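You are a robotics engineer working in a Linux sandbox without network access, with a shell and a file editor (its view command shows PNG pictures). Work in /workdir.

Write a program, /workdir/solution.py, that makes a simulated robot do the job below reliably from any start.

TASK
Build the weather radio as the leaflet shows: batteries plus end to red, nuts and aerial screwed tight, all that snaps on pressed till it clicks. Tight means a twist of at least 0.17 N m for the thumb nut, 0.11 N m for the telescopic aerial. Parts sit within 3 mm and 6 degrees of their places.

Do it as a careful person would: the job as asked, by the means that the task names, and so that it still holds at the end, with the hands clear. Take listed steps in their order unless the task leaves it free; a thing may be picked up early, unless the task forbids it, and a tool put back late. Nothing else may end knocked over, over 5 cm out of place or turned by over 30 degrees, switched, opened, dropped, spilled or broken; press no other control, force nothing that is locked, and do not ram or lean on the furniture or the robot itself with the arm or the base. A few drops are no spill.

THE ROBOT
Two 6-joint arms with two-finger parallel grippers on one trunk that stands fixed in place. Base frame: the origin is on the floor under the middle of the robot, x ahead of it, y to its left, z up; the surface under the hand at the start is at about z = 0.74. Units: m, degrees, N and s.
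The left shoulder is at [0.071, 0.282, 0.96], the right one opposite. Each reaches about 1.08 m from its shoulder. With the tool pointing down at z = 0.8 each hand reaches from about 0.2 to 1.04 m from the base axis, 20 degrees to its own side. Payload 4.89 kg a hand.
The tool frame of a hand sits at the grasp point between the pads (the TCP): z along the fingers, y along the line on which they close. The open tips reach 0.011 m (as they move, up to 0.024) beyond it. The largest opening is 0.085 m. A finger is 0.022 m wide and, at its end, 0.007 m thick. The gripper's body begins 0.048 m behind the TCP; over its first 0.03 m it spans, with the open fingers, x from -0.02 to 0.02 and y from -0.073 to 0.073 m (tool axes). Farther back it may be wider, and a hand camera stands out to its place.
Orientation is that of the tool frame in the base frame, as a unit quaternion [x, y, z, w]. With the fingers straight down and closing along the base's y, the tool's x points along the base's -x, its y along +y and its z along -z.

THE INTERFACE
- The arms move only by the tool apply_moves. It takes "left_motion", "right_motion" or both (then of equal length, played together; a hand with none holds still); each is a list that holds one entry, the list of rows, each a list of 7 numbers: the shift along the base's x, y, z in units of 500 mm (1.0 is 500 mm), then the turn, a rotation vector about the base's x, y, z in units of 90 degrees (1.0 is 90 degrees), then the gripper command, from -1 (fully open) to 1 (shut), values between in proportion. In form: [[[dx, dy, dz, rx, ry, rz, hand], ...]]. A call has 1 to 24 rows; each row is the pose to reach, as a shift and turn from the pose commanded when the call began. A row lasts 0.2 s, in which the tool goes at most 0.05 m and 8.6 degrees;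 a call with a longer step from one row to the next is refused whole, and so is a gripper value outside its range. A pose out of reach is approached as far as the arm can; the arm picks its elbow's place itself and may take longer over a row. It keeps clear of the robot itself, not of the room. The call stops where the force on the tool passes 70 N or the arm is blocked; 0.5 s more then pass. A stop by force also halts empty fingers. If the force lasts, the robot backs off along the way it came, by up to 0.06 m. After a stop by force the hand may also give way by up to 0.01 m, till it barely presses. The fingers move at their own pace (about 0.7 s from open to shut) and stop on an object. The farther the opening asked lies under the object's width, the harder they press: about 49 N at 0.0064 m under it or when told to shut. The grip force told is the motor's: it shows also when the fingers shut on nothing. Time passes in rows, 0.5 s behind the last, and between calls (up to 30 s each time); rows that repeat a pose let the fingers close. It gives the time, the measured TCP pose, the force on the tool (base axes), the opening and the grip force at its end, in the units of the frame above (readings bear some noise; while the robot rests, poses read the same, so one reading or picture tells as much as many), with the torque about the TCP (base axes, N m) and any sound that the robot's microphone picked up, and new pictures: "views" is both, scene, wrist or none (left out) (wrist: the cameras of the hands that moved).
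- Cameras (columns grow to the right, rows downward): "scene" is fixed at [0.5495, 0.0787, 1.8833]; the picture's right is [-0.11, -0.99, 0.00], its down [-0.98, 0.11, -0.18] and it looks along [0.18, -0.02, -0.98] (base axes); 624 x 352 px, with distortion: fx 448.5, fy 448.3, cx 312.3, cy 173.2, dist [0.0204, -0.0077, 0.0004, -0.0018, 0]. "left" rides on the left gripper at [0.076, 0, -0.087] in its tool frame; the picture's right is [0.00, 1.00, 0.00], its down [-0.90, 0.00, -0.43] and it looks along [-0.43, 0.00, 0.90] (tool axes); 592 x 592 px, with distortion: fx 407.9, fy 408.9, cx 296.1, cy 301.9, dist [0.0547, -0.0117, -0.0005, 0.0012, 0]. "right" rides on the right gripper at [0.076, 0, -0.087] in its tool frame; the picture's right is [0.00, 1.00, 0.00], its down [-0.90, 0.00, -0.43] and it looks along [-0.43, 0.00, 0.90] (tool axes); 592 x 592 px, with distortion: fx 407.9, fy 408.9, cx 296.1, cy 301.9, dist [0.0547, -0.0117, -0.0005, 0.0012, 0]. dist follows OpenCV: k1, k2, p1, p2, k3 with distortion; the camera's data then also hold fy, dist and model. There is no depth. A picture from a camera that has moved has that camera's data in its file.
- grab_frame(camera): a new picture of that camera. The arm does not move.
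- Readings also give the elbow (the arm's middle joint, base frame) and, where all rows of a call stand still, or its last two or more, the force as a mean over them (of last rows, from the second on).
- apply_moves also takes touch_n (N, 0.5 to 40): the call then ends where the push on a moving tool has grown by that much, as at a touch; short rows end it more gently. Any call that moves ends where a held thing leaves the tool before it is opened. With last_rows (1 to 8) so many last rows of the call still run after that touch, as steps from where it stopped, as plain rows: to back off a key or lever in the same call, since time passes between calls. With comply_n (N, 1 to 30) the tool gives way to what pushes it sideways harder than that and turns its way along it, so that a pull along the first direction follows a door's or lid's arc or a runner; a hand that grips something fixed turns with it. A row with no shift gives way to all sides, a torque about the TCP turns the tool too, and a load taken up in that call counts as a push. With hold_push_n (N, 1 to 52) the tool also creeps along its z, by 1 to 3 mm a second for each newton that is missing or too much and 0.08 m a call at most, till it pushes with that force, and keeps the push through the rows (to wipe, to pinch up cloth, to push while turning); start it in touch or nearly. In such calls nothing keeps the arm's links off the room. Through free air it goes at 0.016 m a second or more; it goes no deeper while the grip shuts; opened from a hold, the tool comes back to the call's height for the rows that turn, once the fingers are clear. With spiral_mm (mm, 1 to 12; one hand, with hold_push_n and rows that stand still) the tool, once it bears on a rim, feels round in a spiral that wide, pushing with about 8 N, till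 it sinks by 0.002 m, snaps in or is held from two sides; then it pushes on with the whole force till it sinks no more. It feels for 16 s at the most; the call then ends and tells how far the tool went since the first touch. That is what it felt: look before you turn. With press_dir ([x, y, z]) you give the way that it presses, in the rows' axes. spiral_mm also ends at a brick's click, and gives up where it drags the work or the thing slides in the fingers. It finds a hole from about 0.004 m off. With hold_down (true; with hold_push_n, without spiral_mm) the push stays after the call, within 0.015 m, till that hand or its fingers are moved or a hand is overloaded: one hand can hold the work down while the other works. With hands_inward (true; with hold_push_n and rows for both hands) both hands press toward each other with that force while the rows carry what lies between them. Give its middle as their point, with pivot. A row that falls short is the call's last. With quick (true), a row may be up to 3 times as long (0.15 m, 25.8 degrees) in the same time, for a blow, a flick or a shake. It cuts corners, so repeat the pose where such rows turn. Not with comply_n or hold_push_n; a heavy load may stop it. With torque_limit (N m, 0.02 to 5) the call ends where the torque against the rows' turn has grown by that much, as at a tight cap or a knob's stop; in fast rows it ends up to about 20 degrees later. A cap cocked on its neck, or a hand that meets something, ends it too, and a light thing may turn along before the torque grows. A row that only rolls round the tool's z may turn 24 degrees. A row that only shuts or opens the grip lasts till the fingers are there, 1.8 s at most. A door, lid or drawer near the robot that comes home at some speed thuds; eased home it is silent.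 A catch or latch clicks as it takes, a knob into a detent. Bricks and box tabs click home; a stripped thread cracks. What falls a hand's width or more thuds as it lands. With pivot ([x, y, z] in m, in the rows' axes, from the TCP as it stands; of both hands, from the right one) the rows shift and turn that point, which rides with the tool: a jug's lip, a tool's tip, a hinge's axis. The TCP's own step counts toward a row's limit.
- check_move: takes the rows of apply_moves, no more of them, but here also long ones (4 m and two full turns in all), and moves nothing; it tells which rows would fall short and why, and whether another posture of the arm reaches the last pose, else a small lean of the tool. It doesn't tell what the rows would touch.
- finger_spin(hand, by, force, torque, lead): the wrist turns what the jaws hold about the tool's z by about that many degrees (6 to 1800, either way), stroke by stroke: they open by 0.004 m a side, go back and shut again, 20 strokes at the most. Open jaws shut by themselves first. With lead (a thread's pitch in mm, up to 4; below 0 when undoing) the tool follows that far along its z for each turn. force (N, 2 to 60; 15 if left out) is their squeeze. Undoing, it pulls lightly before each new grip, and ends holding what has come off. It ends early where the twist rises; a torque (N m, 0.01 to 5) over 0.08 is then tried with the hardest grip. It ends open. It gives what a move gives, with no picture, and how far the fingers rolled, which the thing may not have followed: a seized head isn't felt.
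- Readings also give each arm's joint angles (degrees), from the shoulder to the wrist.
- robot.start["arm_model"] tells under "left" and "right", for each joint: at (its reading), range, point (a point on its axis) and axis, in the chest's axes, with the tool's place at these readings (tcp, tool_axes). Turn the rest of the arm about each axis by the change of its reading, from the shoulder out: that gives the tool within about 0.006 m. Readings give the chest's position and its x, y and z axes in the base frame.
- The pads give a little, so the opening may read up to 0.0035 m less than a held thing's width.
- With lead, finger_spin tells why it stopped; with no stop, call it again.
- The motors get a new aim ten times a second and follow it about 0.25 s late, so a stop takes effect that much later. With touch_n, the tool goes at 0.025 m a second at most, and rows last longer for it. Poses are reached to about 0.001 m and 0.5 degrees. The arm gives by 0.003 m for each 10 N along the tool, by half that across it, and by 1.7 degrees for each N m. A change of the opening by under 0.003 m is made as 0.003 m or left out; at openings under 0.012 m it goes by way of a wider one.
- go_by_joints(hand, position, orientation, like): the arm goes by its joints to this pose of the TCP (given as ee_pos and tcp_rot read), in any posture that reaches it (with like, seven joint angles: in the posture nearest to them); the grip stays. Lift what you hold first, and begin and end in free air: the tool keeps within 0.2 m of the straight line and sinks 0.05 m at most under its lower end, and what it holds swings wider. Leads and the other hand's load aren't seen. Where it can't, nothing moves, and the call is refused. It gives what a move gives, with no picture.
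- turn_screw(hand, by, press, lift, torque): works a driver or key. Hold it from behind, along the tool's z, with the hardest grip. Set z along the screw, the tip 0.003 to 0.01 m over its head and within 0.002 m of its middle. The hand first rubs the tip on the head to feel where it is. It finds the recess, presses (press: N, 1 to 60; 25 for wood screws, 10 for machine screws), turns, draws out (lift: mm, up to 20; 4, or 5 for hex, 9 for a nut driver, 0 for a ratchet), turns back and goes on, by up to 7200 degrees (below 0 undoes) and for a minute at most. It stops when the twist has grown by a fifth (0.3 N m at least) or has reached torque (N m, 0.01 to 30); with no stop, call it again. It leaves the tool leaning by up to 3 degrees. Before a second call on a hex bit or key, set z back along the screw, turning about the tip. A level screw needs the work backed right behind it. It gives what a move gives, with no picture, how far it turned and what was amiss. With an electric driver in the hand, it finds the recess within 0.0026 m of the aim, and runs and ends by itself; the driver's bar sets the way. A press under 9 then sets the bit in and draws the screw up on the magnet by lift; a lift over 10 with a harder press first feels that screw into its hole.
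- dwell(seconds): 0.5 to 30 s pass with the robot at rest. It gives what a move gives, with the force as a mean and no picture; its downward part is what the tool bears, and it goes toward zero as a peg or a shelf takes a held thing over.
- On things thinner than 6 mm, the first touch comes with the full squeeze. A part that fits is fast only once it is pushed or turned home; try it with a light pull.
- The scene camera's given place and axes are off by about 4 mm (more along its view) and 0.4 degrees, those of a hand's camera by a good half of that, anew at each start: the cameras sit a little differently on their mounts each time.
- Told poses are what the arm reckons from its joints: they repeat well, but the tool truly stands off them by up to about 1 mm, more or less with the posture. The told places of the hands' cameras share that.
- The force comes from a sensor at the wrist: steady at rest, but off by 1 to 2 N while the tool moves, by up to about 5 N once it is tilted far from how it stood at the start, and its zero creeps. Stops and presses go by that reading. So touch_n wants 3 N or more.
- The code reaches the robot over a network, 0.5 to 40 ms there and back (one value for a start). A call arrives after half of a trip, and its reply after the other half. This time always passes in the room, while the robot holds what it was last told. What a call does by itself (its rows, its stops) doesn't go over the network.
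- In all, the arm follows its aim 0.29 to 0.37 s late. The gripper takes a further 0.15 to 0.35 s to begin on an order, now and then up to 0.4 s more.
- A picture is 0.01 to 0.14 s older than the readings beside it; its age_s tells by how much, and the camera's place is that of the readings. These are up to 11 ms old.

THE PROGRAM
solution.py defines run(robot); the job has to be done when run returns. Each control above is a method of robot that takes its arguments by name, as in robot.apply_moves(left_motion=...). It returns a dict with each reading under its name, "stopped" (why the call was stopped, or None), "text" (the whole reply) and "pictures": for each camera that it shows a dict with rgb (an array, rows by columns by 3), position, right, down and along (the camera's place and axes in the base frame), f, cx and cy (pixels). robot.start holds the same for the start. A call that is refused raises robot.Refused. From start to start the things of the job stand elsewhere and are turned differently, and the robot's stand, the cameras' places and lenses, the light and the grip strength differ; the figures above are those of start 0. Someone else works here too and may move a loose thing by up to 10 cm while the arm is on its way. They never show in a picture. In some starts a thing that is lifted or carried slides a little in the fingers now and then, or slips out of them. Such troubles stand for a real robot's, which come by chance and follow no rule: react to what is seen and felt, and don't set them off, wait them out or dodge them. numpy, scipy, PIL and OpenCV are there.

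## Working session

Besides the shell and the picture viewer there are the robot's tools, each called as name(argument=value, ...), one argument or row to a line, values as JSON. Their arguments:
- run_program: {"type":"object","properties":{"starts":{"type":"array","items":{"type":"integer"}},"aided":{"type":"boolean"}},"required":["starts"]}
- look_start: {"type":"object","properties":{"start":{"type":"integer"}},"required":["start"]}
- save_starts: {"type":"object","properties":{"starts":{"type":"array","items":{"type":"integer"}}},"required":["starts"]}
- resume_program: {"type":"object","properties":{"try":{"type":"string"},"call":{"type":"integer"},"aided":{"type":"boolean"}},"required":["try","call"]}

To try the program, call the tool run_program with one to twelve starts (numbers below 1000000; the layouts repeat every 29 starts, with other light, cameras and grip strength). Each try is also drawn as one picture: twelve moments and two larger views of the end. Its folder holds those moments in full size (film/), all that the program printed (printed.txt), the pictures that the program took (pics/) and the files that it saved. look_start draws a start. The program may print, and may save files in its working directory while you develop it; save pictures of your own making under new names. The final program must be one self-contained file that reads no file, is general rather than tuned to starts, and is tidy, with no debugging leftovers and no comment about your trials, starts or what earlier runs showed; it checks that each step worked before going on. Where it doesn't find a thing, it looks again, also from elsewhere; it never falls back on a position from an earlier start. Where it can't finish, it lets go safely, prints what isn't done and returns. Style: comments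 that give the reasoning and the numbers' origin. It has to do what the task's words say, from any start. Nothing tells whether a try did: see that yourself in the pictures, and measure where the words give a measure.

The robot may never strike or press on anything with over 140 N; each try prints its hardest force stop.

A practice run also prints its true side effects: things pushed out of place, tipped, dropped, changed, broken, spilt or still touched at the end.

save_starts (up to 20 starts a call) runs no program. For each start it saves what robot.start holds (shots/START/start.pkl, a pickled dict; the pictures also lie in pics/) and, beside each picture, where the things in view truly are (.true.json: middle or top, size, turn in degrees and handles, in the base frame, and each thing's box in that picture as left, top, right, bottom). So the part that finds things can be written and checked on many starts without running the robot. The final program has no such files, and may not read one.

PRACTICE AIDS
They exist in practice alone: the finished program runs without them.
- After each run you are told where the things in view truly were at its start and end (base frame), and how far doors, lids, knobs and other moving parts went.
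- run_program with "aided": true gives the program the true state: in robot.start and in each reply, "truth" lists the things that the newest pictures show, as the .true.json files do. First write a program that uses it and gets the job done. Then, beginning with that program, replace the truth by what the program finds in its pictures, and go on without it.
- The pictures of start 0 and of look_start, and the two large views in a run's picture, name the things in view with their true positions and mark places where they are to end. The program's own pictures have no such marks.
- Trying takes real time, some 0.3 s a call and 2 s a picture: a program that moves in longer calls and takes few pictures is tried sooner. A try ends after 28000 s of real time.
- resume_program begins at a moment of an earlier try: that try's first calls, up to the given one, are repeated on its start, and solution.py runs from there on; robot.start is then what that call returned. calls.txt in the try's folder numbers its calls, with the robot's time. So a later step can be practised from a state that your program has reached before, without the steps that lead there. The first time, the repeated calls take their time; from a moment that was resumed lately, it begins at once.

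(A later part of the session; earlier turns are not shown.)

```bash
cd /workdir; cat src/j_eyes.py
```

```text
# ---------------------------------------------------------------------------------------------
# Getting about and looking
# ---------------------------------------------------------------------------------------------

EYE = np.array([0.076, 0, -0.087])            # the hand camera's place in the tool frame
GAZE = spin(Y, -13.5)[:3, 2]                  # and the middle of what it sees beside the fingers
PRESENT = 0.35                                # close up, a thing in its place shows more of its edges than this
DRIFT = [0.003, 0.003, 1e-4, 1e-4, 1e-4, 0.02]            # leeway of the radio from one step to the next
GRIPPED = [0.0015, 0.001, 3e-4, 1e-3, 1e-3, 1e-3]         # and, along the tool's axes, of a load that has not been lifted
SLIDES = [(7, 0, 0), (-7, 0, 0), (0, 7, 0), (0, 0, 15), (0, 0, -15)]      # where else to seek a load: mm, mm, degrees

# Points on the top for each arm to look at; together the views cover all that the arms can reach.
SURVEY = {'left': [(0.7, 0.36), (0.98, 0.36), (0.98, 0.1), (0.7, 0.1)],
          'right': [(0.7, -0.4), (0.9, -0.64), (0.98, -0.4), (0.98, -0.14), (0.7, -0.14)]}


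def gap(A, B, shape):
    """How far a shape's corners lie apart at two poses, at most."""
    return np.linalg.norm(carry(A, shape.corners) - carry(B, shape.corners), axis=2).max()


class Looker:
    """Keeps the bench up to date with what the hand cameras see."""

    def __init__(self, robot):
        self.bench, self.sounds = Bench(), []
        self.arms = [Arm(robot, side, self.sounds) for side in ('left', 'right')]
        self.searches = 0
        self.radio_in_doubt = False

    @property
    def chassis(self):
        return self.bench.one('chassis')

    def go(self, arm, goal):
        ways = route(self.bench, arm, goal)
        if ways is None:
            raise Mishap(f'the {arm.side} hand has no free way')
        if not all(arm.follow(way) for way in ways) or np.linalg.norm((arm.T - goal)[:3, 3]) > 0.01:
            raise Mishap(f'the {arm.side} hand was held up on its way')

    def park(self, arm):
        if np.linalg.norm((arm.T - arm.home)[:3, 3]) > 0.01:
            self.go(arm, arm.home)

    def travel(self, arm, goal):
        """Only one arm is over the top at a time, so they can't meet or hide things from each other."""
        self.park(self.arms[arm is self.arms[0]])
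        self.go(arm, goal)

    def look(self, arm):
        arm.follow([arm.T], views='wrist')                # the still row lets the arm come to rest
        return View(arm.pictures[arm.side], arm, self.bench)

    def viewpoint(self, arm, target, distance, lean, roll):
        """A free pose to see a point from, as near to the wish as the arm's reach allows; None if there is none."""
        heading = np.degrees(np.arctan2(*(target - arm.base)[1::-1]))
        for farther, steeper in itertools.product((0, 0.05, 0.1, 0.15), range(lean, 50, 5)):
            turn = tool_turn(heading, steeper, roll * arm.out)
            T = pose(target - carry(turn, EYE + (distance + farther) * GAZE)) @ turn
            if arm.reaches(T) and self.bench.room(arm.spheres(T, FULL_OPENING)).min() > 0.015:
                return T
        return None

    def look_at(self, arm, target, distance, lean=0, roll=0):
        """A list of the view of a point, empty if the arm can't get one."""
        arm.asked = FULL_OPENING
        T = self.viewpoint(arm, target, distance, lean, roll)
        if T is None or route(self.bench, arm, T) is None:
            return []
        self.travel(arm, T)
        return [self.look(arm)]

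    def look_around(self, at, distance=0.29, rolls=(-80, 80)):
        """Views of a place from several sides, which tell heights. The sides differ from search to search, as a gleam
        can spoil a view."""
        arm, swing = self.arms[int(at[1] < 0)], (0, 40, -40)[self.searches % 3]
        at = np.r_[at[:2], np.clip(at[2], TABLE + 0.01, TABLE + 0.05)]
        return [view for roll in rolls for view in self.look_at(arm, at, distance, 0, roll + swing)]

    def survey(self):
        """Rolled by 150 degrees, the camera stands out beyond the hand, and its arm casts no shadow on what it sees."""
        views = []
        for arm in self.arms:
            own = [view for at in SURVEY[arm.side] for view in self.look_at(arm, np.r_[at, TABLE], 0.38, 15, 150)]
            arm.top_colour = np.median([view.patches[0][1] for view in own], 0)
            views += own
        return views

    def discover(self, kind, views, low, high, rests, fallen=False, least=SURE):
        """Takes in the likeliest thing of a kind between two corners, if it is likely enough."""
        bench, heights = self.bench, (0, 0.023, 0.046) if fallen else (0,)    # the chassis' floor and the panel too
        if kind.name == 'aerial' and bench.one('stand') and not fallen:
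            heights = (0.008,)
        merit, thing = find(views, bench, kind, low, high, rests, TABLE + np.array(heights), fallen)
        if merit < (0.6 * SURE if kind.name == 'chassis' else least):         # its fine detail is blurred from afar
            return None
        thing.fallen, thing.faint = fallen, merit < 1.5 * SURE
        bench.add(thing)
        return thing

    def take_stock(self):
        """Finds the kit, and from three more views of the chassis each, how the cameras sit on the hands."""
        bench = self.bench
        bench.things.clear()
        views = self.survey()
        bench.measure(views)
        for kind in KINDS.values():
            low, high = bench.low - 0.01, bench.high + 0.01
            if kind.name == 'loudspeaker':                # the drawings on the leaflet could pass for small parts
                bench.carve(views)
            if kind.name == 'aerial' and bench.one('stand'):
                low, high = bench.one('stand').middle - 0.1, bench.one('stand').middle + 0.1
            for _ in range(kind.count):
                thing = self.discover(kind, views, low, high, kind.rests[:1])
                if thing and thing.faint and kind.grips:
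                    self.examine(thing, [])
            if kind.name == 'chassis':
                chassis = self.chassis or self.search(kind)
                closer = [view for arm in self.arms[::-1] for wish in ((0.27, 15, 90), (0.27, 0, 0), (0.22, 15, -90))
                          for view in self.look_at(arm, chassis.middle, *wish)]
                chassis.T, chassis.seat = calibrate(views + closer, self.arms, chassis.shape, chassis.T), np.eye(4)
        bench.carve(views + closer)

    def search(self, kind, last=None, fallen=False):
        """Looks for a thing of a kind where it was last, then at whatever wasn't recognised, then everywhere."""
        self.searches += 1
        everywhere = [np.r_[x, y, TABLE] for y in np.arange(self.bench.high[1] - 0.1, -0.6, -0.2) for x in (0.7, 0.92)]
        if last is not None:
            everywhere.sort(key=lambda at: np.linalg.norm(at - last))
        for at in [last] * (last is not None) + self.bench.strays() + everywhere:
            views = self.look_around(at)
            if fallen:                                    # it may have struck others
                self.recheck(views)
            least = SURE / 2 if at is last else SURE      # near its last place, a faint likeness is worth a closer look
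            thing = views and self.discover(kind, views, at - 0.16, at + 0.16, kind.rests, fallen, least)
            if thing and self.examine(thing, views):
                return thing
        raise Mishap(f'no {kind.name} was found')

    def examine(self, thing, views):
        """Tells from close by which way up a thing lies that has just been found; False if it is something else.
        Where two rests look alike, the usual one is the likelier."""
        bench, kind = self.bench, thing.kind
        if kind.name == 'chassis':
            return True
        views = views + self.look_around(thing.middle, 0.2, (110, 0, -110))
        bench.things.remove(thing)
        starts = [(thing.T, 0.93)] + [(pose(thing.middle) @ spin(Z, heading) @ rest, 1 if rest is kind.rests[0] else 0.93)
                                      for rest in kind.rests for heading in kind.headings(rest, 30)]
        thing.T, share = best_fit((T, odds * share) for start, odds in starts for T, share in [settle(views, bench, kind, start)])
        if share >= PRESENT:
            bench.things.append(thing)
        return share >= PRESENT

    def recheck(self, views):
        """Fits the loose parts that the views show, and notes those that are gone."""
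        for thing in self.bench.movable():
            if all(view.shows(view.project(thing.middle)) for view in views):
                thing.lost = self.refit(thing, views) < PRESENT

    def seek_lost(self):
        """Lost things are sought at once, as they may lie in the way. A search can show that others are gone too."""
        for _ in range(5):
            for thing in [thing for thing in self.bench.things if thing.lost][:1]:
                self.bench.things.remove(thing)
                try:
                    self.search(thing.kind, thing.middle, thing.fallen)
                except Mishap:
                    self.bench.things.append(thing)
                    raise

    def loose(self, kind):
        return [thing for thing in self.bench.things if thing.kind is kind and thing.seat is None] or [self.search(kind)]

    def refit(self, thing, views, leeway=FLAT):
        """Fits a thing to views, and returns the share of its edges that they show. If that is small, the fit starts
        anew from all round. A loose battery is tried both ways."""
        others = neighbours(self.bench.bodies(thing), thing.shape, thing.T)
        starts = [thing.T] + [thing.T @ FLIPPED] * (thing.kind.name == 'battery' and thing.seat is None)
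        T, share = best_fit(fit(views, thing.shape, T, leeway, others) for T in starts)
        if share < 1.3 * PRESENT:
            starts = [spin(Z, heading) @ mm(6, 0, 0) @ spin(Z, -heading) @ thing.T for heading in range(0, 360, 60)]
            T, share = best_fit([(T, 1.1 * share)] + [fit(views, thing.shape, T, leeway, others) for T in starts])
        if share >= PRESENT:
            thing.T = T
        return share

    def confirm(self, thing, views):
        """Makes sure from close views that a thing lies as planned, and that the last of them still shows it."""
        before, others = thing.T, neighbours(self.bench.bodies(thing), thing.shape, thing.T)
        share = self.refit(thing, views, ASKEW / 3 if thing.seat is None and self.bench.uneven(thing) else FLAT)
        gone = share < PRESENT or fit(views[-1:], thing.shape, thing.T, FLAT / 10, others, [3])[1] < 0.55 * share
        if gone or gap(before, thing.T, thing.shape) > 0.008:
            thing.lost = thing.seat is None and (gone or share < 1.6 * PRESENT)       # part of it may fit by chance
            raise Mishap(f'the {thing.kind.name} is not where it was')

    def follow_radio(self, views):
        """Pushes shift the radio by a millimetre or two, so it is fitted anew in each view of it."""
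        if self.refit(self.chassis, views, DRIFT) < 0.5 * PRESENT:
            self.radio_in_doubt = True
            raise Mishap('the radio is not where it was')
        self.bench.place_radio(self.chassis.T)

    def relocate_radio(self):
        """Makes sure of the radio's place with empty hands, and seeks it if it has been moved."""
        bench, chassis = self.bench, self.chassis
        if self.refit(chassis, self.look_around(chassis.middle), DRIFT) < PRESENT:
            radio = bench.radio()
            bench.things = [thing for thing in bench.things if thing not in radio]
            try:
                found = self.search(chassis.kind, chassis.middle)
                bench.things.remove(found)
                chassis.T = found.T
            finally:
                bench.things = radio + bench.things
        bench.place_radio(chassis.T)
        self.radio_in_doubt = False

    def sight_load(self, arm, view, in_hand, leeway, reaches):
        """Fits the load in the tool frame."""
        others = [(finger_shape(arm.opening), arm.T)] + neighbours(self.bench.bodies(arm.load), arm.load.shape, arm.load.T, 0.1)
        T, share = fit([view], arm.load.shape, arm.T @ in_hand, leeway, others, reaches, axes=arm.T[:3, :3])
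        return inverse(arm.T) @ T, share

    def note_load(self, arm, view):
        """Notes how a load looks before it is lifted. The jaws have centred it, so if it seems to lie to one side,
        the camera's mount is off by that much, up to 1 mm; half of that is mended each time."""
        seen, share = self.sight_load(arm, view, arm.in_hand, GRIPPED, (6, 4, 3))
        aside = carry(seen - arm.in_hand, arm.load.shape.middle)[1]
        mend = -0.5 * np.clip(aside, -MM, MM) * (share > PRESENT)
        arm.mount_error = arm.mount_error @ pose(mend * X)                    # the picture's right is the tool's y
        arm.first_sight = arm.in_hand, pose(mend * Y) @ seen, share

    def follow_load(self, arm, view):
        """Compares the load's pose in the fingers with that seen before the lift; what the fit errs by drops out.
        It can slide and swing between the pads, but not move across them, and the swing of a small part hardly shows.
        One view tells distance badly, so a slide counts only if it shows across the picture."""
        nominal, first, first_share = arm.first_sight
        search = [0.002, 0.001, 0.004, 0.02, min(0.15, 2.5 * arm.load.shape.radius), 0.02], (12, 8, 5, 3, 3)
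        seen, share = self.sight_load(arm, view, first, *search)
        if share < 0.7 * first_share:
            slides = [mm(x, 0, z) @ spin(Y, swing) @ first for x, z, swing in SLIDES]
            seen, share = best_fit([(seen, 1.15 * share)] + [self.sight_load(arm, view, T, *search) for T in slides])
        edges = Outline(view, arm.load.shape, arm.T @ first).points
        shift = view.project(carry(arm.T @ seen, edges)) - view.project(carry(arm.T @ first, edges))
        slid = share > 0.25 and np.linalg.norm(shift, axis=1).sum() > 2.5 * len(edges)
        arm.in_hand = seen @ inverse(first) @ nominal if slid else nominal
        arm.load.T = arm.T @ arm.in_hand
```

```bash
cd /workdir; cat src/k_job.py
```

```text
# ---------------------------------------------------------------------------------------------
# Building
# ---------------------------------------------------------------------------------------------

AROUND = np.array([spin(Z, heading) for heading in range(0, 360, 15)])
# Push fits take up to 45 N. A part that slips off an edge under a press lands with twice its force,
# so the hardest press is kept for a part that has been put on anew.
PRESSES = (15, 25, 35, 45, 50)
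# The aerial's rod slips in the fingers at about the twist asked for, so its knurled foot is taken from the side.
FOOT_GRIPS = [Grip(mm(0, 0, z) @ tool_turn(0, lean, 180), 0.0176) for z, lean in ((28, 50), (27, 55), (27, 62))]
CORNER = Shape(disc(0, 0, 0, 1, 70, 'top'), spacing=200)                     # the room to clear for a hand
STROKE = 30                                   # degrees
NUDGES = [(0, 0), (1.2, 0), (-1.2, 0), (0, 1.2), (0, -1.2)]                  # mm; where to try next if a part meets a rim


class Builder(Looker):
    tried = None                              # the hold that is being worked with

    @property
    def clicked(self):
        return self.sounds[-1:] == ['snap']

    def take(self, thing, hold):
        """Looks at the thing from 8 and from 3.5 cm, grips it, and checks its width."""
        arm, grasp, views = hold.arm, inverse(thing.T) @ hold.tool, []
        arm.asked, self.tried = hold.opening, hold
        self.travel(arm, backed(hold.tool, LOOK))
        for distance in (0.035, 0):
            views.append(self.look(arm))
            self.confirm(thing, views)
            if not arm.move(backed(thing.T @ grasp, distance), 0.006, touch_n=6):
                raise Mishap(f'the fingers met something on their way to the {thing.kind.name}')
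        arm.set_fingers(0)
        if not -hold.grip.play < arm.opening - hold.grip.width < 0.0025:
            raise Mishap(f'the {thing.kind.name} is not in the fingers as planned')
        # The arm misses its aim by some tenths of a millimetre. Across the pads the jaws make up for that.
        miss = inverse(arm.T) @ thing.T @ grasp
        arm.in_hand = pose(miss[:3, 3] * (1, 0, 1)) @ spin(Y, turn_between(UPRIGHT, miss)[1]) @ inverse(hold.grip.tool)
        arm.load, arm.hold = thing, hold._replace(tool=arm.T)

    def pick(self, thing, hold):
        arm = hold.arm
        self.take(thing, hold)
        self.note_load(arm, self.look(arm))
        arm.move(raised(arm.T, LIFT), 0.008)

    def put_down(self, hold):
        arm, thing, self.tried = hold.arm, hold.arm.load, hold
        place = hold.tool @ inverse(hold.grip.tool)
        self.travel(arm, raised(hold.tool, LIFT))
        self.follow_load(arm, self.look(arm))
        tool = place @ inverse(arm.in_hand)
        arm.move(raised(tool, LIFT))
        arm.feel(raised(tool, -0.004))
        if arm.T[2, 3] - tool[2, 3] > 0.005:
            raise Mishap(f'something lies where the {arm.load.kind.name} was to be put')
        arm.let_go(hold.opening)
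        thing.T, thing.stuck = place, False

    def put_aside(self, arm):
        """Puts the load on a free spot, or else back where it lay."""
        thing = arm.load
        holds = [best_hold(self.bench, arm, thing, T, arm.hold.grip) for T in self.bench.spots(thing, thing.middle)]
        self.put_down(min(holds + [arm.hold._replace(cost=9)], key=lambda hold: hold.cost))

    def carry_over(self, thing, legs):
        take, _, put = legs[0]
        self.pick(thing, take)
        self.put_down(put)

    def slide_chassis(self, step):
        """Nuts and aerial can only be screwed with the fingers straight down, which the arms can't do far out.
        So the chassis is first brought to where that serves for all seats; later only if it has been moved."""
        bench, chassis, steps = self.bench, self.chassis, STEPS[STEPS.index(step):]
        needs = (steps, 0.006) if step is STEPS[0] else ([step], 0.003 if step.twist else -0.02)
        while not within_reach(self.arms, [chassis.T], *needs)[0]:
            way, blocking = plan_chassis(bench, self.arms, steps)
            if way is None:
                raise Mishap('there is no place within reach for the chassis')
            if blocking:
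                thing = min(blocking, key=lambda thing: thing.shape.radius)
                spots = bench.spots(thing, way[-1][:3, 3], [(chassis.shape, T) for T in way])
                legs = plan(bench, self.arms, thing, spots)
                if not legs:
                    raise Mishap(f'the {thing.kind.name} can not be cleared out of the way of the chassis')
                self.carry_over(thing, legs)
                continue
            legs = plan(bench, self.arms, chassis, way[-1:])
            if not legs:
                raise Mishap('the chassis can not be gripped')
            take, _, put = legs[0]
            self.take(chassis, take)
            take.arm.move(way[-1] @ take.grip.tool, 0.01)
            take.arm.let_go(put.opening)
            self.follow_radio([self.look(take.arm)])

    def lower(self, arm, tool, step, feel_round):
        """Feels a part into its seat and pushes it home; True if it came down far enough."""
        def high():
            return arm.T[2, 3] - tool[2, 3]

        def sink(force):
            before = np.inf
            while before - high() > MM and high() > -MM and not self.clicked:
                before = high()
                arm.push(force)

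        arm.move(raised(tool, HOVER))
        rest = arm.force
        if arm.move(raised(tool, 0.016), 0.006, touch_n=6):
            arm.feel(raised(tool, -0.003))
        if step.push:
            sink(6)
            if (feel_round or high() > step.slack) and not self.clicked:
                arm.push(8, spiral_mm=3 + 2 * feel_round)
                sink(step.push)
            elif step.push > 6:
                sink(step.push)
        arm.ease(rest)
        return self.clicked or high() < step.slack + 0.002 * (step.push > 0)

    def insert(self, thing, step, hold):
        """A part that can be pushed finds its seat by feeling round; the bulb is tried at a few places instead."""
        arm, chassis, self.tried = hold.arm, self.chassis, hold
        seat = inverse(chassis.T) @ hold.tool @ inverse(hold.grip.tool)
        for retry, nudge in enumerate(NUDGES[:2] if step.push else NUDGES):
            self.travel(arm, raised(chassis.T @ seat @ inverse(arm.in_hand), HOVER))
            view = self.look(arm)
            self.follow_load(arm, view)
            if thing.kind.name != 'panel':                # it hides the chassis
                self.follow_radio([view])
            if self.lower(arm, mm(*nudge, 0) @ chassis.T @ seat @ inverse(arm.in_hand), step, bool(retry or thing.stuck)):
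                arm.let_go(hold.opening)
                thing.seat, thing.proud, thing.stuck = step.seat, step.above * (step.push > 0 and not self.clicked), False
                if not step.push:                         # it drops the rest of the way
                    thing.T = raised(thing.T, -step.above)
                return
            arm.move(raised(arm.T, HOVER), 0.01)
        self.radio_in_doubt = True
        self.put_aside(arm)
        if thing.fallen and thing.kind.hollow:            # it may well have its hole on top
            thing.T = thing.T @ pose(2 * thing.shape.middle) @ FLIPPED
        raise Mishap(f'the {thing.kind.name} does not go into its place')

    def inspect(self, thing, step, arm):
        """Checks that a part has stayed in its seat; presses and screws will tell more by touch. Feeling round
        can drag the radio along, so that is fitted too. If one picture leaves a doubt, two more are taken."""
        def seated(views):
            if len(views) > 1 or thing.kind.name != 'panel':
                self.refit(self.chassis, views, DRIFT)
            near = neighbours(self.bench.bodies(thing), thing.shape, thing.T)
            T, share = fit(views, thing.shape, thing.T, ASKEW / 2, near)
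            return share > 0.2 and (step.top or step.twist or step.holds(inverse(self.chassis.T) @ T))

        if not (seated([self.look(arm)]) or seated(self.look_around(thing.middle))):
            self.give_up_seat(thing, 'is not in its place')
        self.bench.place_radio(self.chassis.T)

    @staticmethod
    def give_up_seat(thing, why):
        thing.seat, thing.lost, thing.fallen = None, True, True
        raise Mishap(f'the {thing.kind.name} {why}')

    def hold_upright(self, thing, grips, gaps=GAPS):
        """The best hold on a seated part by one of the grips, which may be turned to any heading."""
        headings = inverse(pose(turn=thing.T[:3, :3])) @ AROUND
        hold = min((best_hold(self.bench, arm, thing, thing.T, grip, symmetries=headings, gaps=gaps)
                    for arm in self.arms for grip in grips),
                   key=lambda hold: hold.cost + 0.5 * np.linalg.norm((hold.arm.T - thing.T)[:2, 3]))
        if hold.cost == np.inf:
            raise Mishap(f'no hand can get at the {thing.kind.name}')
        return hold

    def approach(self, thing, hold):
        """Brings the hand close to a hold on a seated part, and returns that hold's pose as now seen."""
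        grasp = inverse(thing.T) @ hold.tool
        hold.arm.asked, self.tried = hold.opening, hold
        self.travel(hold.arm, backed(hold.tool, HOVER))
        self.follow_radio([self.look(hold.arm)])
        return thing.T @ grasp

    def touch_top(self, thing, top, above=0.008):
        """Sets the shut fingertips on a part, feeling their way from so far above. Returns the arm, its force
        in free air, and the part's height above where it should be."""
        tips = [Grip(mm(0, 0, top) @ raised(backed(tool_turn(0, lean, 180), tip_reach(0)), above), 0) for lean in (0, 12)]
        hold = self.hold_upright(thing, tips, gaps=[0])
        arm, tool = hold.arm, self.approach(thing, hold)
        arm.move(raised(tool, 0.004), 0.01)
        rest = arm.force
        if not arm.feel(raised(tool, -above - 0.008)):
            self.give_up_seat(thing, 'is not in its place')
        return arm, rest, arm.T[2, 3] - tool[2, 3] + above

    def press(self, thing, step):
        arm, rest, high = self.touch_top(thing, step.top)
        for force in PRESSES[:4 + thing.stubborn]:
            if not self.clicked:
                arm.push(force)
        arm.ease(rest)
        arm.move(backed(arm.T, LOOK), 0.02)
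        if not self.clicked:
            thing.seat, thing.stuck, thing.stubborn = None, True, True
            raise Mishap(f'the {thing.kind.name} does not click')
        thing.proud = 0.0

    def spin_down(self, thing, torque, turns):
        """Twirls a part down its thread from above; True if the twist rose to the torque within so many turns."""
        hold = self.hold_upright(thing, thing.kind.grips[:1])
        arm, tool = hold.arm, self.approach(thing, hold)
        if not arm.move(tool, 0.006, touch_n=6):
            raise Mishap(f'the fingers met something on their way to the {thing.kind.name}')
        for _ in range(turns):
            turns -= arm.twirl(min(1440, int(360 * turns)), torque) / 360
            if arm.stopped or turns < 0.3:
                break
        tight = 'rose to the torque' in arm.stopped
        arm.let_go(hold.opening)
        return tight

    def tighten_foot(self, thing, torque):
        """Turns the aerial clockwise by its foot, stroke by stroke, till two strokes running end at the torque."""
        strokes = [[best_hold(self.bench, arm, thing, thing.T, grip, symmetries=(heading @ spin(Z, -turn))[None])
                    for turn in (0, STROKE / 2, STROKE)] for arm in self.arms for grip in FOOT_GRIPS for heading in AROUND]
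        holds = min(strokes, key=lambda holds: sum(hold.cost for hold in holds))
        if any(hold.cost == np.inf for hold in holds):
            raise Mishap('no hand can get at the foot of the aerial')
        arm, tool, stops = holds[0].arm, self.approach(thing, holds[0]), 0
        for _ in range(15):
            if not arm.move(tool, 0.006, touch_n=8):
                raise Mishap('the fingers met something on their way to the aerial')
            arm.set_fingers(0)
            way = [twisted(arm.T, np.radians([0, 0, 0, 0, 0, -turn]), tool[:3, 3]) for turn in range(2, STROKE + 1, 2)]
            stops = 0 if arm.follow(way, torque_limit=torque) else stops + 1
            arm.set_fingers(holds[0].opening)
            if stops == 2:
                break
        arm.let_go(holds[0].opening)
        return stops == 2

    def screw(self, thing, step):
        """The twist aimed at lies well above the one asked for, as the wrist's reading is noisy."""
        if thing.kind.name == 'aerial':
            self.spin_down(thing, 0.07, 5)
            tight = self.tighten_foot(thing, step.twist + 0.1)
        else:
            tight = self.spin_down(thing, step.twist + 0.05, 8)
        if not tight:
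            self.give_up_seat(thing, 'does not get tight')
        thing.proud = 0.0
        self.bench.place_radio(self.chassis.T)
        arm, _, high = self.touch_top(thing, thing.shape.high[2] / MM, 0.012)
        arm.move(backed(arm.T, HOVER), 0.02)
        if high > 0.0025:
            raise Mishap(f'the {thing.kind.name} is tight before it is down')

    def free(self, thing):
        """Gets a part out of a corner where no proper grip has room: takes it anyhow, or clears a neighbour away."""
        bench, corner = self.bench, [(CORNER, pose(thing.middle))]
        near = [other for other in bench.movable() if neighbours([(other.shape, other.T)], thing.shape, thing.T)]
        for loose in sorted(near, key=lambda other: np.linalg.norm(other.middle - thing.middle)):
            proper = loose.kind
            for kind in [proper, lump(loose)][loose is thing:1 + (loose.shape.radius < 0.05)]:
                loose.kind = kind
                legs = plan(bench, self.arms, loose, bench.spots(loose, loose.middle, corner))
                loose.kind = proper
                if legs:
                    return self.carry_over(loose, legs)
        self.recheck(self.look_around(thing.middle))
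        raise Mishap(f'no hand can bring the {thing.kind.name} to its place')

    def place(self, step):
        """Brings the handiest part of a kind into its seat, changing grips on the way where that is needed."""
        for _ in range(5):
            things = self.loose(step.kind)
            for thing in things:
                if step.holds(inverse(self.chassis.T) @ thing.T) and not thing.stuck:         # it fell right into place
                    thing.seat, thing.proud = step.seat, step.above * (step.push > 0)
                    return
            plans = [(plan_seating(self.bench, self.arms, thing, step), thing) for thing in things]
            plans = [(legs, thing) for legs, thing in plans if legs]
            if not plans:
                self.free(things[0])
                continue
            legs, thing = min(plans, key=lambda p: sum(take.cost + put.cost + HANDLING for take, _, put in p[0]))
            if len(legs) == 1:
                take, _, put = legs[0]
                self.pick(thing, take)
                self.insert(thing, step, put)
                self.inspect(thing, step, put.arm)
                return
            self.carry_over(thing, legs)
        raise Mishap(f'the {step.kind.name} does not come to lie as it can be fitted')

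    def work(self, step):
        """Does what is still missing of a step."""
        def part():
            return next((thing for thing in self.bench.things if thing.seat is step.seat), None)

        if not part():
            self.slide_chassis(step)
            self.place(step)
        thing = part()
        if step.top and not self.clicked:
            self.press(thing, step)
        if step.twist:
            self.screw(thing, step)
        if step.kind.name in ('panel', 'lid'):            # from now on the radio is known by their edges
            self.bench.things.remove(thing)
            shape = self.chassis.shape = self.chassis.shape.joined(thing.shape, step.seat[:3, 3])
            self.chassis.kind = Kind('chassis', shape, HANDLE_GRIPS)
        self.sounds.clear()

    def recover(self):
        """Frees the hands: a load is put down, and empty fingers open a little and draw back."""
        for arm in self.arms:
            if arm.load and arm.load.seat is None:
                self.put_aside(arm)
            elif arm.load or arm.T[2, 3] < TABLE + 0.1:
                arm.let_go(max(arm.asked, arm.opening + 0.008 * (arm.opening > 0.002)))
        if self.radio_in_doubt:
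            self.relocate_radio()
        self.seek_lost()

    def attempt(self, action, *arguments):
        """Tries an action till it works, some times; False if it doesn't."""
        for retry in range(12):
            try:
                if retry:
                    self.recover()
                action(*arguments)
                return True
            except Exception as mishap:                   # a spoilt picture can upset the sums too; the hands must get free
                print(f'Trouble: {mishap}.')
                self.bench.jinxed += [self.tried] if self.tried else []
                self.tried = None
        return False

    def leave(self):
        """A load for which no free spot could be reached is lowered onto whatever is under it."""
        for arm in self.arms:
            if arm.load:
                arm.feel(raised(arm.T, TABLE - arm.T[2, 3]))
                arm.let_go(arm.hold.opening)
            self.park(arm)


def run(robot):
    builder, left = Builder(robot), list(STEPS)
    if builder.attempt(builder.take_stock):
        while left and builder.attempt(builder.work, left[0]):
            left.pop(0)
    if left:
        builder.attempt(builder.recover)
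    builder.attempt(builder.leave)
    print('Not done: ' + ', '.join(step.kind.name for step in left) if left else 'The radio is built.')
```

```bash
cd /workdir; cat dev/mk.py dev/tail.py dev/R.py dev/L.sh dev/S.sh dev/ed.py dev/lib.py dev/a4.py; ls runs; df -h . | tail -1
```

```text
import sys,glob
s=''.join(open(f).read() for f in sorted(glob.glob('/workdir/src/[a-z]_*.py')))
if sys.argv[1:2]!=['final']: s+=open('/workdir/dev/tail.py').read()+'\n'.join(sys.argv[1:])+'\n'
compile(s,'solution.py','exec'); open('/workdir/solution.py','w').write(s); print(len(s.splitlines()),'lines')


# ============================ development logging (not part of the final file) ============================
import pickle as _pk, time as _tm, traceback as _tb
_S = dict(n=0, t=0.0, truth=None, f=None)
_TRUE = {'chassis': 'radio chassis', 'panel': 'radio panel', 'lid': 'battery lid', 'battery': 'radio battery', 'aerial': 'telescopic aerial',
         'crank': 'winding crank', 'bulb': 'alert lamp', 'cap': 'lamp dome', 'stand': 'parts rest', 'tray': 'battery rest'}
import builtins as _bi
def _p(*a):
    with open('dev.txt', 'a') as f: _bi.print(f"[{_S['n']}]", *a, file=f)
def print(*a):
    _p(*a)
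    if str(a[0]).startswith('Trouble') and not isinstance(__import__('sys').exc_info()[1], Mishap): _p('Error', _tb.format_exc())
    if 'was found' in str(a[0]): _S['nf'] = _S.get('nf', 0) + 1
    if not str(a[0]).startswith('Trouble'): _bi.print(*a)
def _r(v, k=1): return str(np.round(np.asarray(v, float), k).tolist()).replace(',', '')
def _rel(A, B, about=np.zeros(3), axes=np.eye(3)):
    return f"{_r((carry(B, about) - carry(A, about)) @ axes * 1000)}{_r(turn_between(A, B) @ axes)}"
def _true(t):
    c = [x for x in _S['truth'] or () if x['name'] == _TRUE.get(t.kind.name, t.kind.name)]
    if not c: return ''
    x = min(c, key=lambda x: np.linalg.norm(np.array(x['centre']) - t.middle))
    return f" TRUE-me {_r((np.array(x['centre']) - t.middle) * 1000, 0)} yaw {x['yaw']} tilt {x['tilt']} z {x['foot_top_z']}"
class _Rec:
    def __init__(s, robot):
        s.r, s.start, s.Refused = robot, robot.start, robot.Refused
        s.dump('start', {}, robot.start)
    def dump(s, name, kw, r):
        if _S['f'] is None: return
        d = dict(r); d['pictures'] = {c: {k: v for k, v in p.items() if k != 'rgb'} for c, p in (r.get('pictures') or {}).items()}
        _pk.dump((name, kw, d), _S['f']); _S['f'].flush()
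    def __getattr__(s, name):
        def call(**kw):
            r = getattr(s.r, name)(**kw); _S['n'] += 1; _S['t'] = r.get('time_s', _S['t'])
            if r.get('pictures') and r.get('truth') is not None: _S['truth'] = r['truth']
            s.dump(name, kw, r)
            side = kw.get('hand') or ('left' if 'left_motion' in kw else 'right')
            odd = [l[:230].replace('the left tool went since the first touch', 'went').replace('the right tool went since the first touch', 'went').replace('the twist at the wrist', 'twist') for l in r['text'].split('\n') if l and 'joints allow' not in l and not l.startswith(('time_s', 'left_', 'right_', 'chest', 'strokes', 'picture'))]
            odd = ['touch' if 'as much as was asked' in l else l for l in odd]
            opts = {k[:6]: round(v, 2) for k, v in kw.items() if not k.endswith('motion') and k not in ('views', 'press_dir', 'hand', 'force', 'lead')}
            if odd or 'hold_push_n' in kw or 'torque_limit' in kw:
                _p('   ', side[0], name[:6], opts, 'at', _r(np.array(r[side + '_ee_pos']) * 1000), 'F', _r(r[side + '_force']), 'tz', r[side + '_wrist_torque'][2], 'w', r[side + '_grip_width'], '|', '; '.join(odd))
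            return r
        return call
def _wrap(cls, name, before=None, after=None):
    f = getattr(cls, name)
    def g(s, *a, **k):
        m = before(s, *a, **k) if before else None
        r = f(s, *a, **k)
        if after: after(s, m, r, *a, **k)
        return r
    setattr(cls, name, g)
def _h(h): return f"{h.arm.side[0]} lean {angle(h.tool[:3, 2], -Z):.0f} w {h.grip.width * 1000:.0f} open {h.opening * 1000:.0f} cost {h.cost:.1f} at {_r(h.tool[:3, 3], 3)}"
_find, _fit = find, fit
def find(views, bench, kind, *a):
    r = _find(views, bench, kind, *a); _p('  find', kind.name, f'{r[0]:.2f}', '' if r[1] is None else _r(r[1].middle, 3) + _r(r[1].T[2, :3], 2) + _true(r[1])); return r
_wrap(Looker, 'refit', lambda s, t, *a: t.T, lambda s, T0, r, t, v, *a: _p('  refit', t.kind.name, len(v), f'share {r:.2f}', _rel(T0, t.T, t.shape.middle), _true(t) if t.kind.name != 'chassis' else ''))
_wrap(Looker, 'sight_load', None, lambda s, m, r, arm, v, H, *a: _p('  sight', f'share {r[1]:.2f}', _rel(H, r[0], arm.load.shape.middle), _true(arm.load)))
_wrap(Looker, 'follow_load', None, lambda s, m, r, arm, v: arm.in_hand is not arm.first_sight[0] and _p('  SLID', _rel(arm.first_sight[0], arm.in_hand, arm.load.shape.middle), _true(arm.load)))
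class _Quit(BaseException): pass
def _search(s, k, *a):
    _p('SEARCH', k.name)
    if _S.get('nf', 0) >= 2: raise _Quit('gave up searching')
_wrap(Looker, 'search', _search)
_wrap(Builder, 'take', lambda s, t, h: _p(' take', t.kind.name, _h(h)), lambda s, m, r, t, h: _p(f'  gripped {h.arm.opening * 1000:.1f} F', _r(h.arm.force)))
_wrap(Builder, 'put_down', lambda s, h: _p(' put_down', _h(h)))
_wrap(Builder, 'insert', lambda s, t, st, h: _p(' insert', t.kind.name, _h(h)))
_wrap(Builder, 'lower', None, lambda s, m, r, arm, tool, st, fr: _p('  lowered', r, _rel(tool, arm.T, axes=s.chassis.T[:3, :3]), 'F', _r(arm.force), s.sounds))
_wrap(Builder, 'approach', lambda s, t, h: _p(' approach', t.kind.name, _h(h)))
_wrap(Builder, 'touch_top', None, lambda s, m, r, t, *a: _p(f'  top high {r[2] * 1000:.1f} z {r[0].T[2, 3] * 1000:.1f}'))
_wrap(Arm, 'ease', None, lambda s, m, r, rest: _p(f'  eased z {s.T[2, 3] * 1000:.1f} F', _r(s.force - rest)))
def _insp(s, T0, r, t, st, arm):
    T, sh = _fit([_S['view']], t.shape, t.T, ASKEW / 2, neighbours(s.bench.bodies(t), t.shape, t.T))
    _p('  inspect', t.kind.name, f'share {sh:.2f}', _rel(t.T, T, t.shape.middle, s.chassis.T[:3, :3]), _true(t))
_wrap(Builder, 'inspect', lambda s, t, st, arm: t.T, _insp)
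_wrap(Builder, 'free', lambda s, t: _p('FREE', t.kind.name))
_wrap(Looker, 'examine', None, lambda s, m, r, t, v: _p('  examined', t.kind.name, r, _r(t.middle, 3), 'up', _r(t.T[2, :3], 2), _true(t)))
def _snap(s, m, view, arm):
    _S['view'] = view; b = s.bench
    d = dict(n=_S['n'], side=arm.side, pic={k: v for k, v in arm.pictures[arm.side].items() if k != 'rgb'}, truth=_S['truth'], low=b.low, high=b.high, solids=s.chassis and s.chassis.shape.solids,
             things=[(t.kind.name, t.T, t.seat, t.lost, t.fallen) for t in b.things],
             arms=[dict({k: getattr(a, k) for k in ('T', 'opening', 'asked', 'mount_error', 'top_colour', 'in_hand', 'first_sight')}, hold=a.hold and a.hold._replace(arm=None, grip=tuple(a.hold.grip))[:], load=b.things.index(a.load) if a.load in b.things else None) for a in s.arms])
    if _S.get('cl') is not b.clutter: _S['cl'] = b.clutter; d['clutter'] = (np.packbits(b.clutter == 0), b.foreign, b.on_top)
    with open('snaps.pkl', 'ab') as f: _pk.dump(d, f)
_wrap(Looker, 'look', None, _snap)
_wrap(Looker, 'relocate_radio', lambda s: _p('RELOCATE'))
def _step(s, st):
    _S['b'] = s; _p('STEP', STEPS.index(st), st.kind.name, f"cpu {_tm.process_time():.0f} t {_S['t']:.0f}")
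_wrap(Builder, 'work', _step)
_wrap(Builder, 'recover', lambda s: _p('RECOVER'))
import random as _rd
_rng = _rd.Random(1)
def _drop(s, arm, why):
    t = arm.load; arm.load = None; t.lost = t.fallen = True; _p('  SABOTAGE', why, t.kind.name)
    return t
def _sab_pick(s, m, r, t, hold):
    arm = hold.arm
    if getattr(t, 'mode', None) is None:
        t.mode = _rng.choice(globals().get('MODES', ['tilt', 'tilt', 'move', 'hover', 'flip'])) if _rng.random() < globals().get('SAB', 0) and t.kind.name in globals().get('ONLY', KINDS) else ''
        if t.mode == 'flip' and not t.kind.hollow: t.mode = 'tilt'
    mode = t.mode
    if mode in ('tilt', 'move'):
        t.mode = ''
        if mode == 'tilt' and t.shape.radius < 0.07:
            for a in _rng.sample([50, 40, -35, -25], 4):
                G = raised(arm.T, 0.012) @ spin(Y, a)
                if arm.reaches(G) and angle(G[:3, 2], -Z) < 55 and s.bench.room(arm.spheres(G, 0.06), t).min() > 0.005: arm.move(G); break
            _drop(s, arm, mode); arm.set_fingers(arm.opening + 0.012); arm.follow([arm.T] * 3)
        else:
            d = unit((s.chassis.middle - t.middle) * (1, 1, 0)) * 0.012 + 0.008 * Z
            _drop(s, arm, mode); arm.asked = arm.opening + 0.012; arm.follow([pose(d * k) @ arm.T for k in range(1, 5)])
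        raise Mishap(f'the {t.kind.name} was dropped on purpose')
_wrap(Builder, 'pick', None, _sab_pick)
def _sab_lower(s, arm, tool, st, fr):
    t = arm.load
    if getattr(t, 'mode', '') == 'hover':
        t.mode = ''; G = pose((_rng.uniform(-.03, .03), _rng.uniform(-.03, .03), 0.005)) @ arm.T
        if s.bench.room(arm.spheres(G, arm.opening + .012), t).min() > 0.004: arm.move(G)
        _drop(s, arm, 'hover'); arm.set_fingers(arm.opening + 0.012); arm.follow([arm.T] * 3)
        raise Mishap(f'the {t.kind.name} was dropped on purpose')
_wrap(Builder, 'lower', _sab_lower)
def _sab_insert(s, t, st, hold):
    if getattr(t, 'mode', '') == 'flip':
        t.mode = ''; _p('  SABOTAGE flip', t.kind.name); s.put_aside(hold.arm)
        for _ in range(4):
            sp = s.bench.spots(t, t.middle); legs = plan(s.bench, s.arms, t, [T for T in sp if T[2, 2] < -0.9], sp)
            if t.T[2, 2] < -0.9 or not legs: break
            s.carry_over(t, legs)
        t.lost = t.fallen = True
        raise Mishap(f'the {t.kind.name} was flipped on purpose')
_wrap(Builder, 'insert', _sab_insert)
_run = run
def _skipping(robot):
    b = Builder(robot); bad = []
    if b.attempt(b.take_stock):
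        for st in STEPS:
            if not b.attempt(b.work, st):
                bad.append(st.kind.name); b.attempt(b.recover); b.sounds.clear()
                b.bench.things = [t for t in b.bench.things if not t.lost]
                if STEPS.index(st) < 9: break
    b.attempt(b.leave); print('Not done:', bad)
def run(robot):
    _S['f'] = open('log.pkl', 'wb')
    if 'STOP_AT' in globals(): del STEPS[STOP_AT:]
    _rng.seed(str(robot.start['left_ee_pos']) + str(robot.start['pictures']['left']['f']))
    try: (_skipping if 'SAB' in globals() else _run)(_Rec(robot))
    except (Exception, _Quit): _p(_tb.format_exc()); print(_tb.format_exc()[-200:])
    _p('END', f'cpu {_tm.process_time():.0f}')
# offline access to a run's snapshots
from lib import *
from PIL import Image
def stream(f):
    with open(f,'rb') as h:
        while True:
            try: yield pickle.load(h)
            except EOFError: return
class FR: pass
_c={}
def rd(start,run=None): return sorted(glob.glob(f'/workdir/runs/{run or "*"}_start{start}'))[-1]
def snaps(d):
    if d not in _c: _c[d]=list(stream(d+'/snaps.pkl'))
    return _c[d]
def state(d,n,clutter=True):
    """builder and view at the picture of call n (or the last one before)"""
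    S=snaps(d); i=max(k for k,s in enumerate(S) if s['n']<=n); s=S[i]
    r=FR(); r.start=next(stream(d+'/log.pkl'))[2] if os.path.exists(d+'/log.pkl') else load(f"/workdir/shots/{int(d.split('start')[-1])%29}/start.pkl"); B=Builder(r); b=B.bench
    b.low,b.high=s['low'],s['high']
    if b.low is None: s2=next(x for x in S if x['low'] is not None); b.low,b.high=s2['low'],s2['high']
    c=[x['clutter'] for x in S[:i+1] if 'clutter' in x][-1]
    b.foreign,b.on_top=c[1],c[2]
    if clutter: b.clutter=ndimage.distance_transform_edt(np.unpackbits(c[0])[:b.clutter.size].reshape(b.clutter.shape)==0)*b.grid.cell; b.carved=True
    for name,T,seat,lost,fallen in s['things']:
        t=Thing(KINDS[name],T); t.seat,t.lost,t.fallen=seat,lost,fallen; b.things.append(t)
        if seat is not None and name!='chassis': t.seat=min((st.seat for st in STEPS),key=lambda x:np.abs(x-seat).sum())
    if s['solids'] is not None and len(s['solids'])!=len(CHASSIS.solids):
        B.chassis.shape=CHASSIS.joined(PANEL,STEPS[7].seat[:3,3])
        if not b.one('lid'): B.chassis.shape=B.chassis.shape.joined(LID,STEPS[8].seat[:3,3])
    for a,x in zip(B.arms,s['arms']):
        a.__dict__.update(x); a.load=None if x['load'] is None else b.things[x['load']]
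        if a.top_colour is None: a.top_colour=next(y['arms'][a.side=='right']['top_colour'] for y in S if y['arms'][a.side=='right']['top_colour'] is not None)
    B.truth=s['truth']
    return B,viewof(d,s,B)
def picfile(d,s):
    S=snaps(d); fs=sorted((f for f in glob.glob(d+'/pics/*.png') if not os.path.basename(f).startswith('000')),key=lambda f:int(os.path.basename(f).split('_')[0]))
    f=fs[[x['n'] for x in S].index(s['n'])]; assert s['side'] in f; return f
def viewof(d,s,B):
    if isinstance(s,int): s=[x for x in snaps(d) if x['n']<=s][-1]
    a=B.arms[s['side']=='right']; keep=a.T,a.opening; x=s['arms'][s['side']=='right']; a.T,a.opening=x['T'],x['opening']
    v=View(dict(s['pic'],rgb=np.array(Image.open(picfile(d,s)).convert('RGB'))),a,B.bench); a.T,a.opening=keep; return v
def label(im,t): cv2.putText(im,str(t),(4,18),0,.6,(0,255,255),2); return im
if __name__=='__main__':
    # python R.py start:n[:name,...] ... -> sheet of pictures with the outlines of the named things
    ims=[]
    for spec in sys.argv[1:]:
        st,n,*names=spec.split(':'); d=rd(st); B,v=state(d,int(n),False)
        items=[(t.shape,t.T,B.bench.bodies(t)) for t in B.bench.things if names and any(t.kind.name.startswith(x) for x in names[0].split(','))]
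        ims.append(label(draw(v,items,1 if len(sys.argv)>3 else 1.6),spec))
    sheet(ims,min(3,len(ims)))
#!/bin/bash
# L.sh start from to : trimmed log
f=$(ls -d /workdir/runs/*_start$1 | tail -1)/dev.txt
awk "/STEP $2 /{p=1} /STEP ${3:-99} /{p=0} p" $f | sed 's/ TRUE-me/ T/; s/ yaw.*tilt/ t/; s/ z \[0.*//; s/apply_ //; s/-0\.0\b/0/g; s/\b0\.0\b/0/g; s/the right tool went since the first touch/went/; s/the left tool went since the first touch/went/; s/share //; s/  */ /g' | cut -c1-${W:-170}
#!/bin/bash
# S.sh start... : one-line-per-event summary of the latest run of each start
for s in "$@"; do f=$(ls -d /workdir/runs/*_start$s | tail -1)/dev.txt; echo "== $s $(tail -1 $f)"; grep "Trouble\|SABOT\|examined\|Error\|Not done\|SLID" $f | sed 's/ TRUE-me/ T/; s/ yaw.*tilt/ t/; s/ z \[.*//; s/Trouble: the/!/; s/-0\.0\b/0/g; s/\b0\.0\b/0/g; s/  */ /g' | grep -v "on purpose" | cut -c1-${W:-110}; done
def sub(f,a,b):
    f=f if f.startswith('/') else '/workdir/src/'+f
    s=open(f).read(); assert s.count(a)>=1,(f,a); open(f,'w').write(s.replace(a,b,1))
def between(f,a,b,new):
    """replace from the start of a up to (not including) b"""
    f=f if f.startswith('/') else '/workdir/src/'+f
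    s=open(f).read(); i=s.index(a); j=len(s) if b is None else s.index(b,i+1); open(f,'w').write(s[:i]+new+s[j:])
import glob,pickle,os,time,sys
for _f in sorted(glob.glob('/workdir/src/[a-z]_*.py')): exec(compile(open(_f).read(),_f,'exec'))
def load(f): return pickle.load(open(f,'rb'))
def rundir(l): return glob.glob(f'/workdir/runs/01[678]_start{l+29}')[0]
class FakeArm:
    def __init__(s,side): s.side=side; s.mount_error=np.eye(4); s.top_colour=None
def mkview(f,arm,b=None):
    p=load(f); arm.T,arm.opening=p['T'],p['opening']; return View(p,arm,b)
def survey_views(l):
    arms=[FakeArm('left'),FakeArm('right')]; V=[];Cv=[]; b=Bench()
    for a in arms:
        vs=[mkview(f'{rundir(l)}/{a.side}_s{k}.pkl',a,b) for k in range(4)]; a.top_colour=np.median([v.patches[0][1] for v in vs],0); V+=vs
        Cv+=[mkview(f'{rundir(l)}/{a.side}_c{k}.pkl',a,b) for k in range(3)]
    b.measure(V)
    return arms,V,Cv
def draw(v,items,sc=2,crop=None,gamma=0.8):
    im=cv2.resize((255*(np.clip(v.rgb,0,255)/255)**gamma).astype(np.uint8)[:,:,::-1],None,fx=sc,fy=sc,interpolation=cv2.INTER_CUBIC)
    allp=[]
    for it in items:
        shape,T=it[:2]; o=Outline(v,shape,T,it[2] if len(it)>2 else (),3000); px=v.project(carry(T,o.points)); off,w=o.match(T,3); allp.append(px)
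        for p,a,b in zip(px,off,w):
            cv2.circle(im,tuple(np.round((p+0.5)*sc-0.5).astype(int)),1 if sc>1.5 else 0,(0,255,0) if b>0 and abs(a)<1.5 else (255,0,255),-1)
    if crop:
        c=np.vstack(allp); c=((c.min(0)+c.max(0))/2*sc).astype(int) if len(c) else np.array([300,300])*sc
        c=np.int32(c); im=cv2.copyMakeBorder(im,crop,crop,crop,crop,0)[c[1]:c[1]+2*crop,c[0]:c[0]+2*crop]
    return np.ascontiguousarray(im)
def sheet(ims,cols,f='/workdir/dev/m.png'):
    ims=list(ims); H=max(i.shape[0] for i in ims); W=max(i.shape[1] for i in ims)
    ims=[cv2.copyMakeBorder(i,0,H-i.shape[0],0,W-i.shape[1],0) for i in ims]
    while len(ims)%cols: ims.append(ims[0]*0)
    cv2.imwrite(f,np.vstack([np.hstack(ims[i:i+cols]) for i in range(0,len(ims),cols)]))
def yaw(T): return np.degrees(np.arctan2(T[1,0],T[0,0]))
TRUE={'chassis':'radio chassis','panel':'radio panel','lid':'battery lid','battery':'radio battery','aerial':'telescopic aerial','crank':'winding crank','bulb':'alert lamp','cap':'lamp dome','stand':'parts rest','tray':'battery rest'}
import glob,re,sys
kind=sys.argv[1]
for d in sorted(glob.glob(f'/workdir/runs/{sys.argv[2]}_start*')):
    L=open(d+'/dev.txt').read().splitlines(); cur=None; first=''
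    for l in L:
        if m:=re.search(r'sight share (\S+)',l): 
            if cur is None: first=m[1]
            else: cur.append('s'+m[1])
        if m:=re.search(r'insert '+kind+r' . lean (\d+) w (\d+)',l): cur=[f'L{m[1]} w{m[2]} f{first}']; zs=[]
        elif cur is not None:
            if m:=re.search(r'SLID (\[.*?\])',l): cur.append('SLID'+m[1])
            if m:=re.search(r'refit chassis 1 share (\S+)',l): cur.append('c'+m[1])
            if m:=re.search(r"\{(.*)\} at \[\S+ \S+ (\S+)\]",l): zs.append((('T' if 'touch_' in m[1] else 'S' if 'spiral' in m[1] else 'p')+('*' if 'snap' in l else ''),float(m[2])))
            if m:=re.search(r'eased z (\S+)',l): ez=float(m[1])
            if m:=re.search(r'lowered (\w+) \[(\S+) (\S+) (\S+)\]\[',l):
                z0=ez-float(m[4]); print(d[-3:],*cur,*[f'{k}{z-z0:.0f}' for k,z in zs],m[1][0],m[2],m[3]); cur=['  again']; zs=[]
            if 'inspect' in l or 'Trouble' in l: cur=None
002_start1
004_start0
005_start0
006_start0
007_start0
008_start0
009_start0
010_start0
011_start0
012_start0
013_start0
014_start0
015_start0
016_start29
016_start30
016_start31
016_start32
016_start33
016_start34
016_start35
016_start36
016_start37
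016_start38
016_start39
016_start40
017_start41
017_start42
017_start43
017_start44
017_start45
017_start46
017_start47
017_start48
017_start49
017_start50
017_start51
017_start52
018_start53
018_start54
018_start55
018_start56
018_start57
019_start58
019_start60
020_start87
020_start88
020_start90
020_start92
020_start93
020_start95
021_start90
021_start92
021_start95
022_start87
022_start90
022_start92
022_start95
023_start87
024_start104
024_start109
024_start99
025_start116
026_start116
026_start118
026_start124
026_start128
026_start133
026_start138
026_start139
026_start144
027_start149
027_start152
027_start154
027_start155
027_start156
027_start158
027_start159
027_start160
027_start161
027_start163
027_start164
027_start165
028_start166
028_start169
028_start170
028_start171
028_start172
028_start173
028_start174
028_start175
/dev/vda        252G  2.8G   79G   4% /
```

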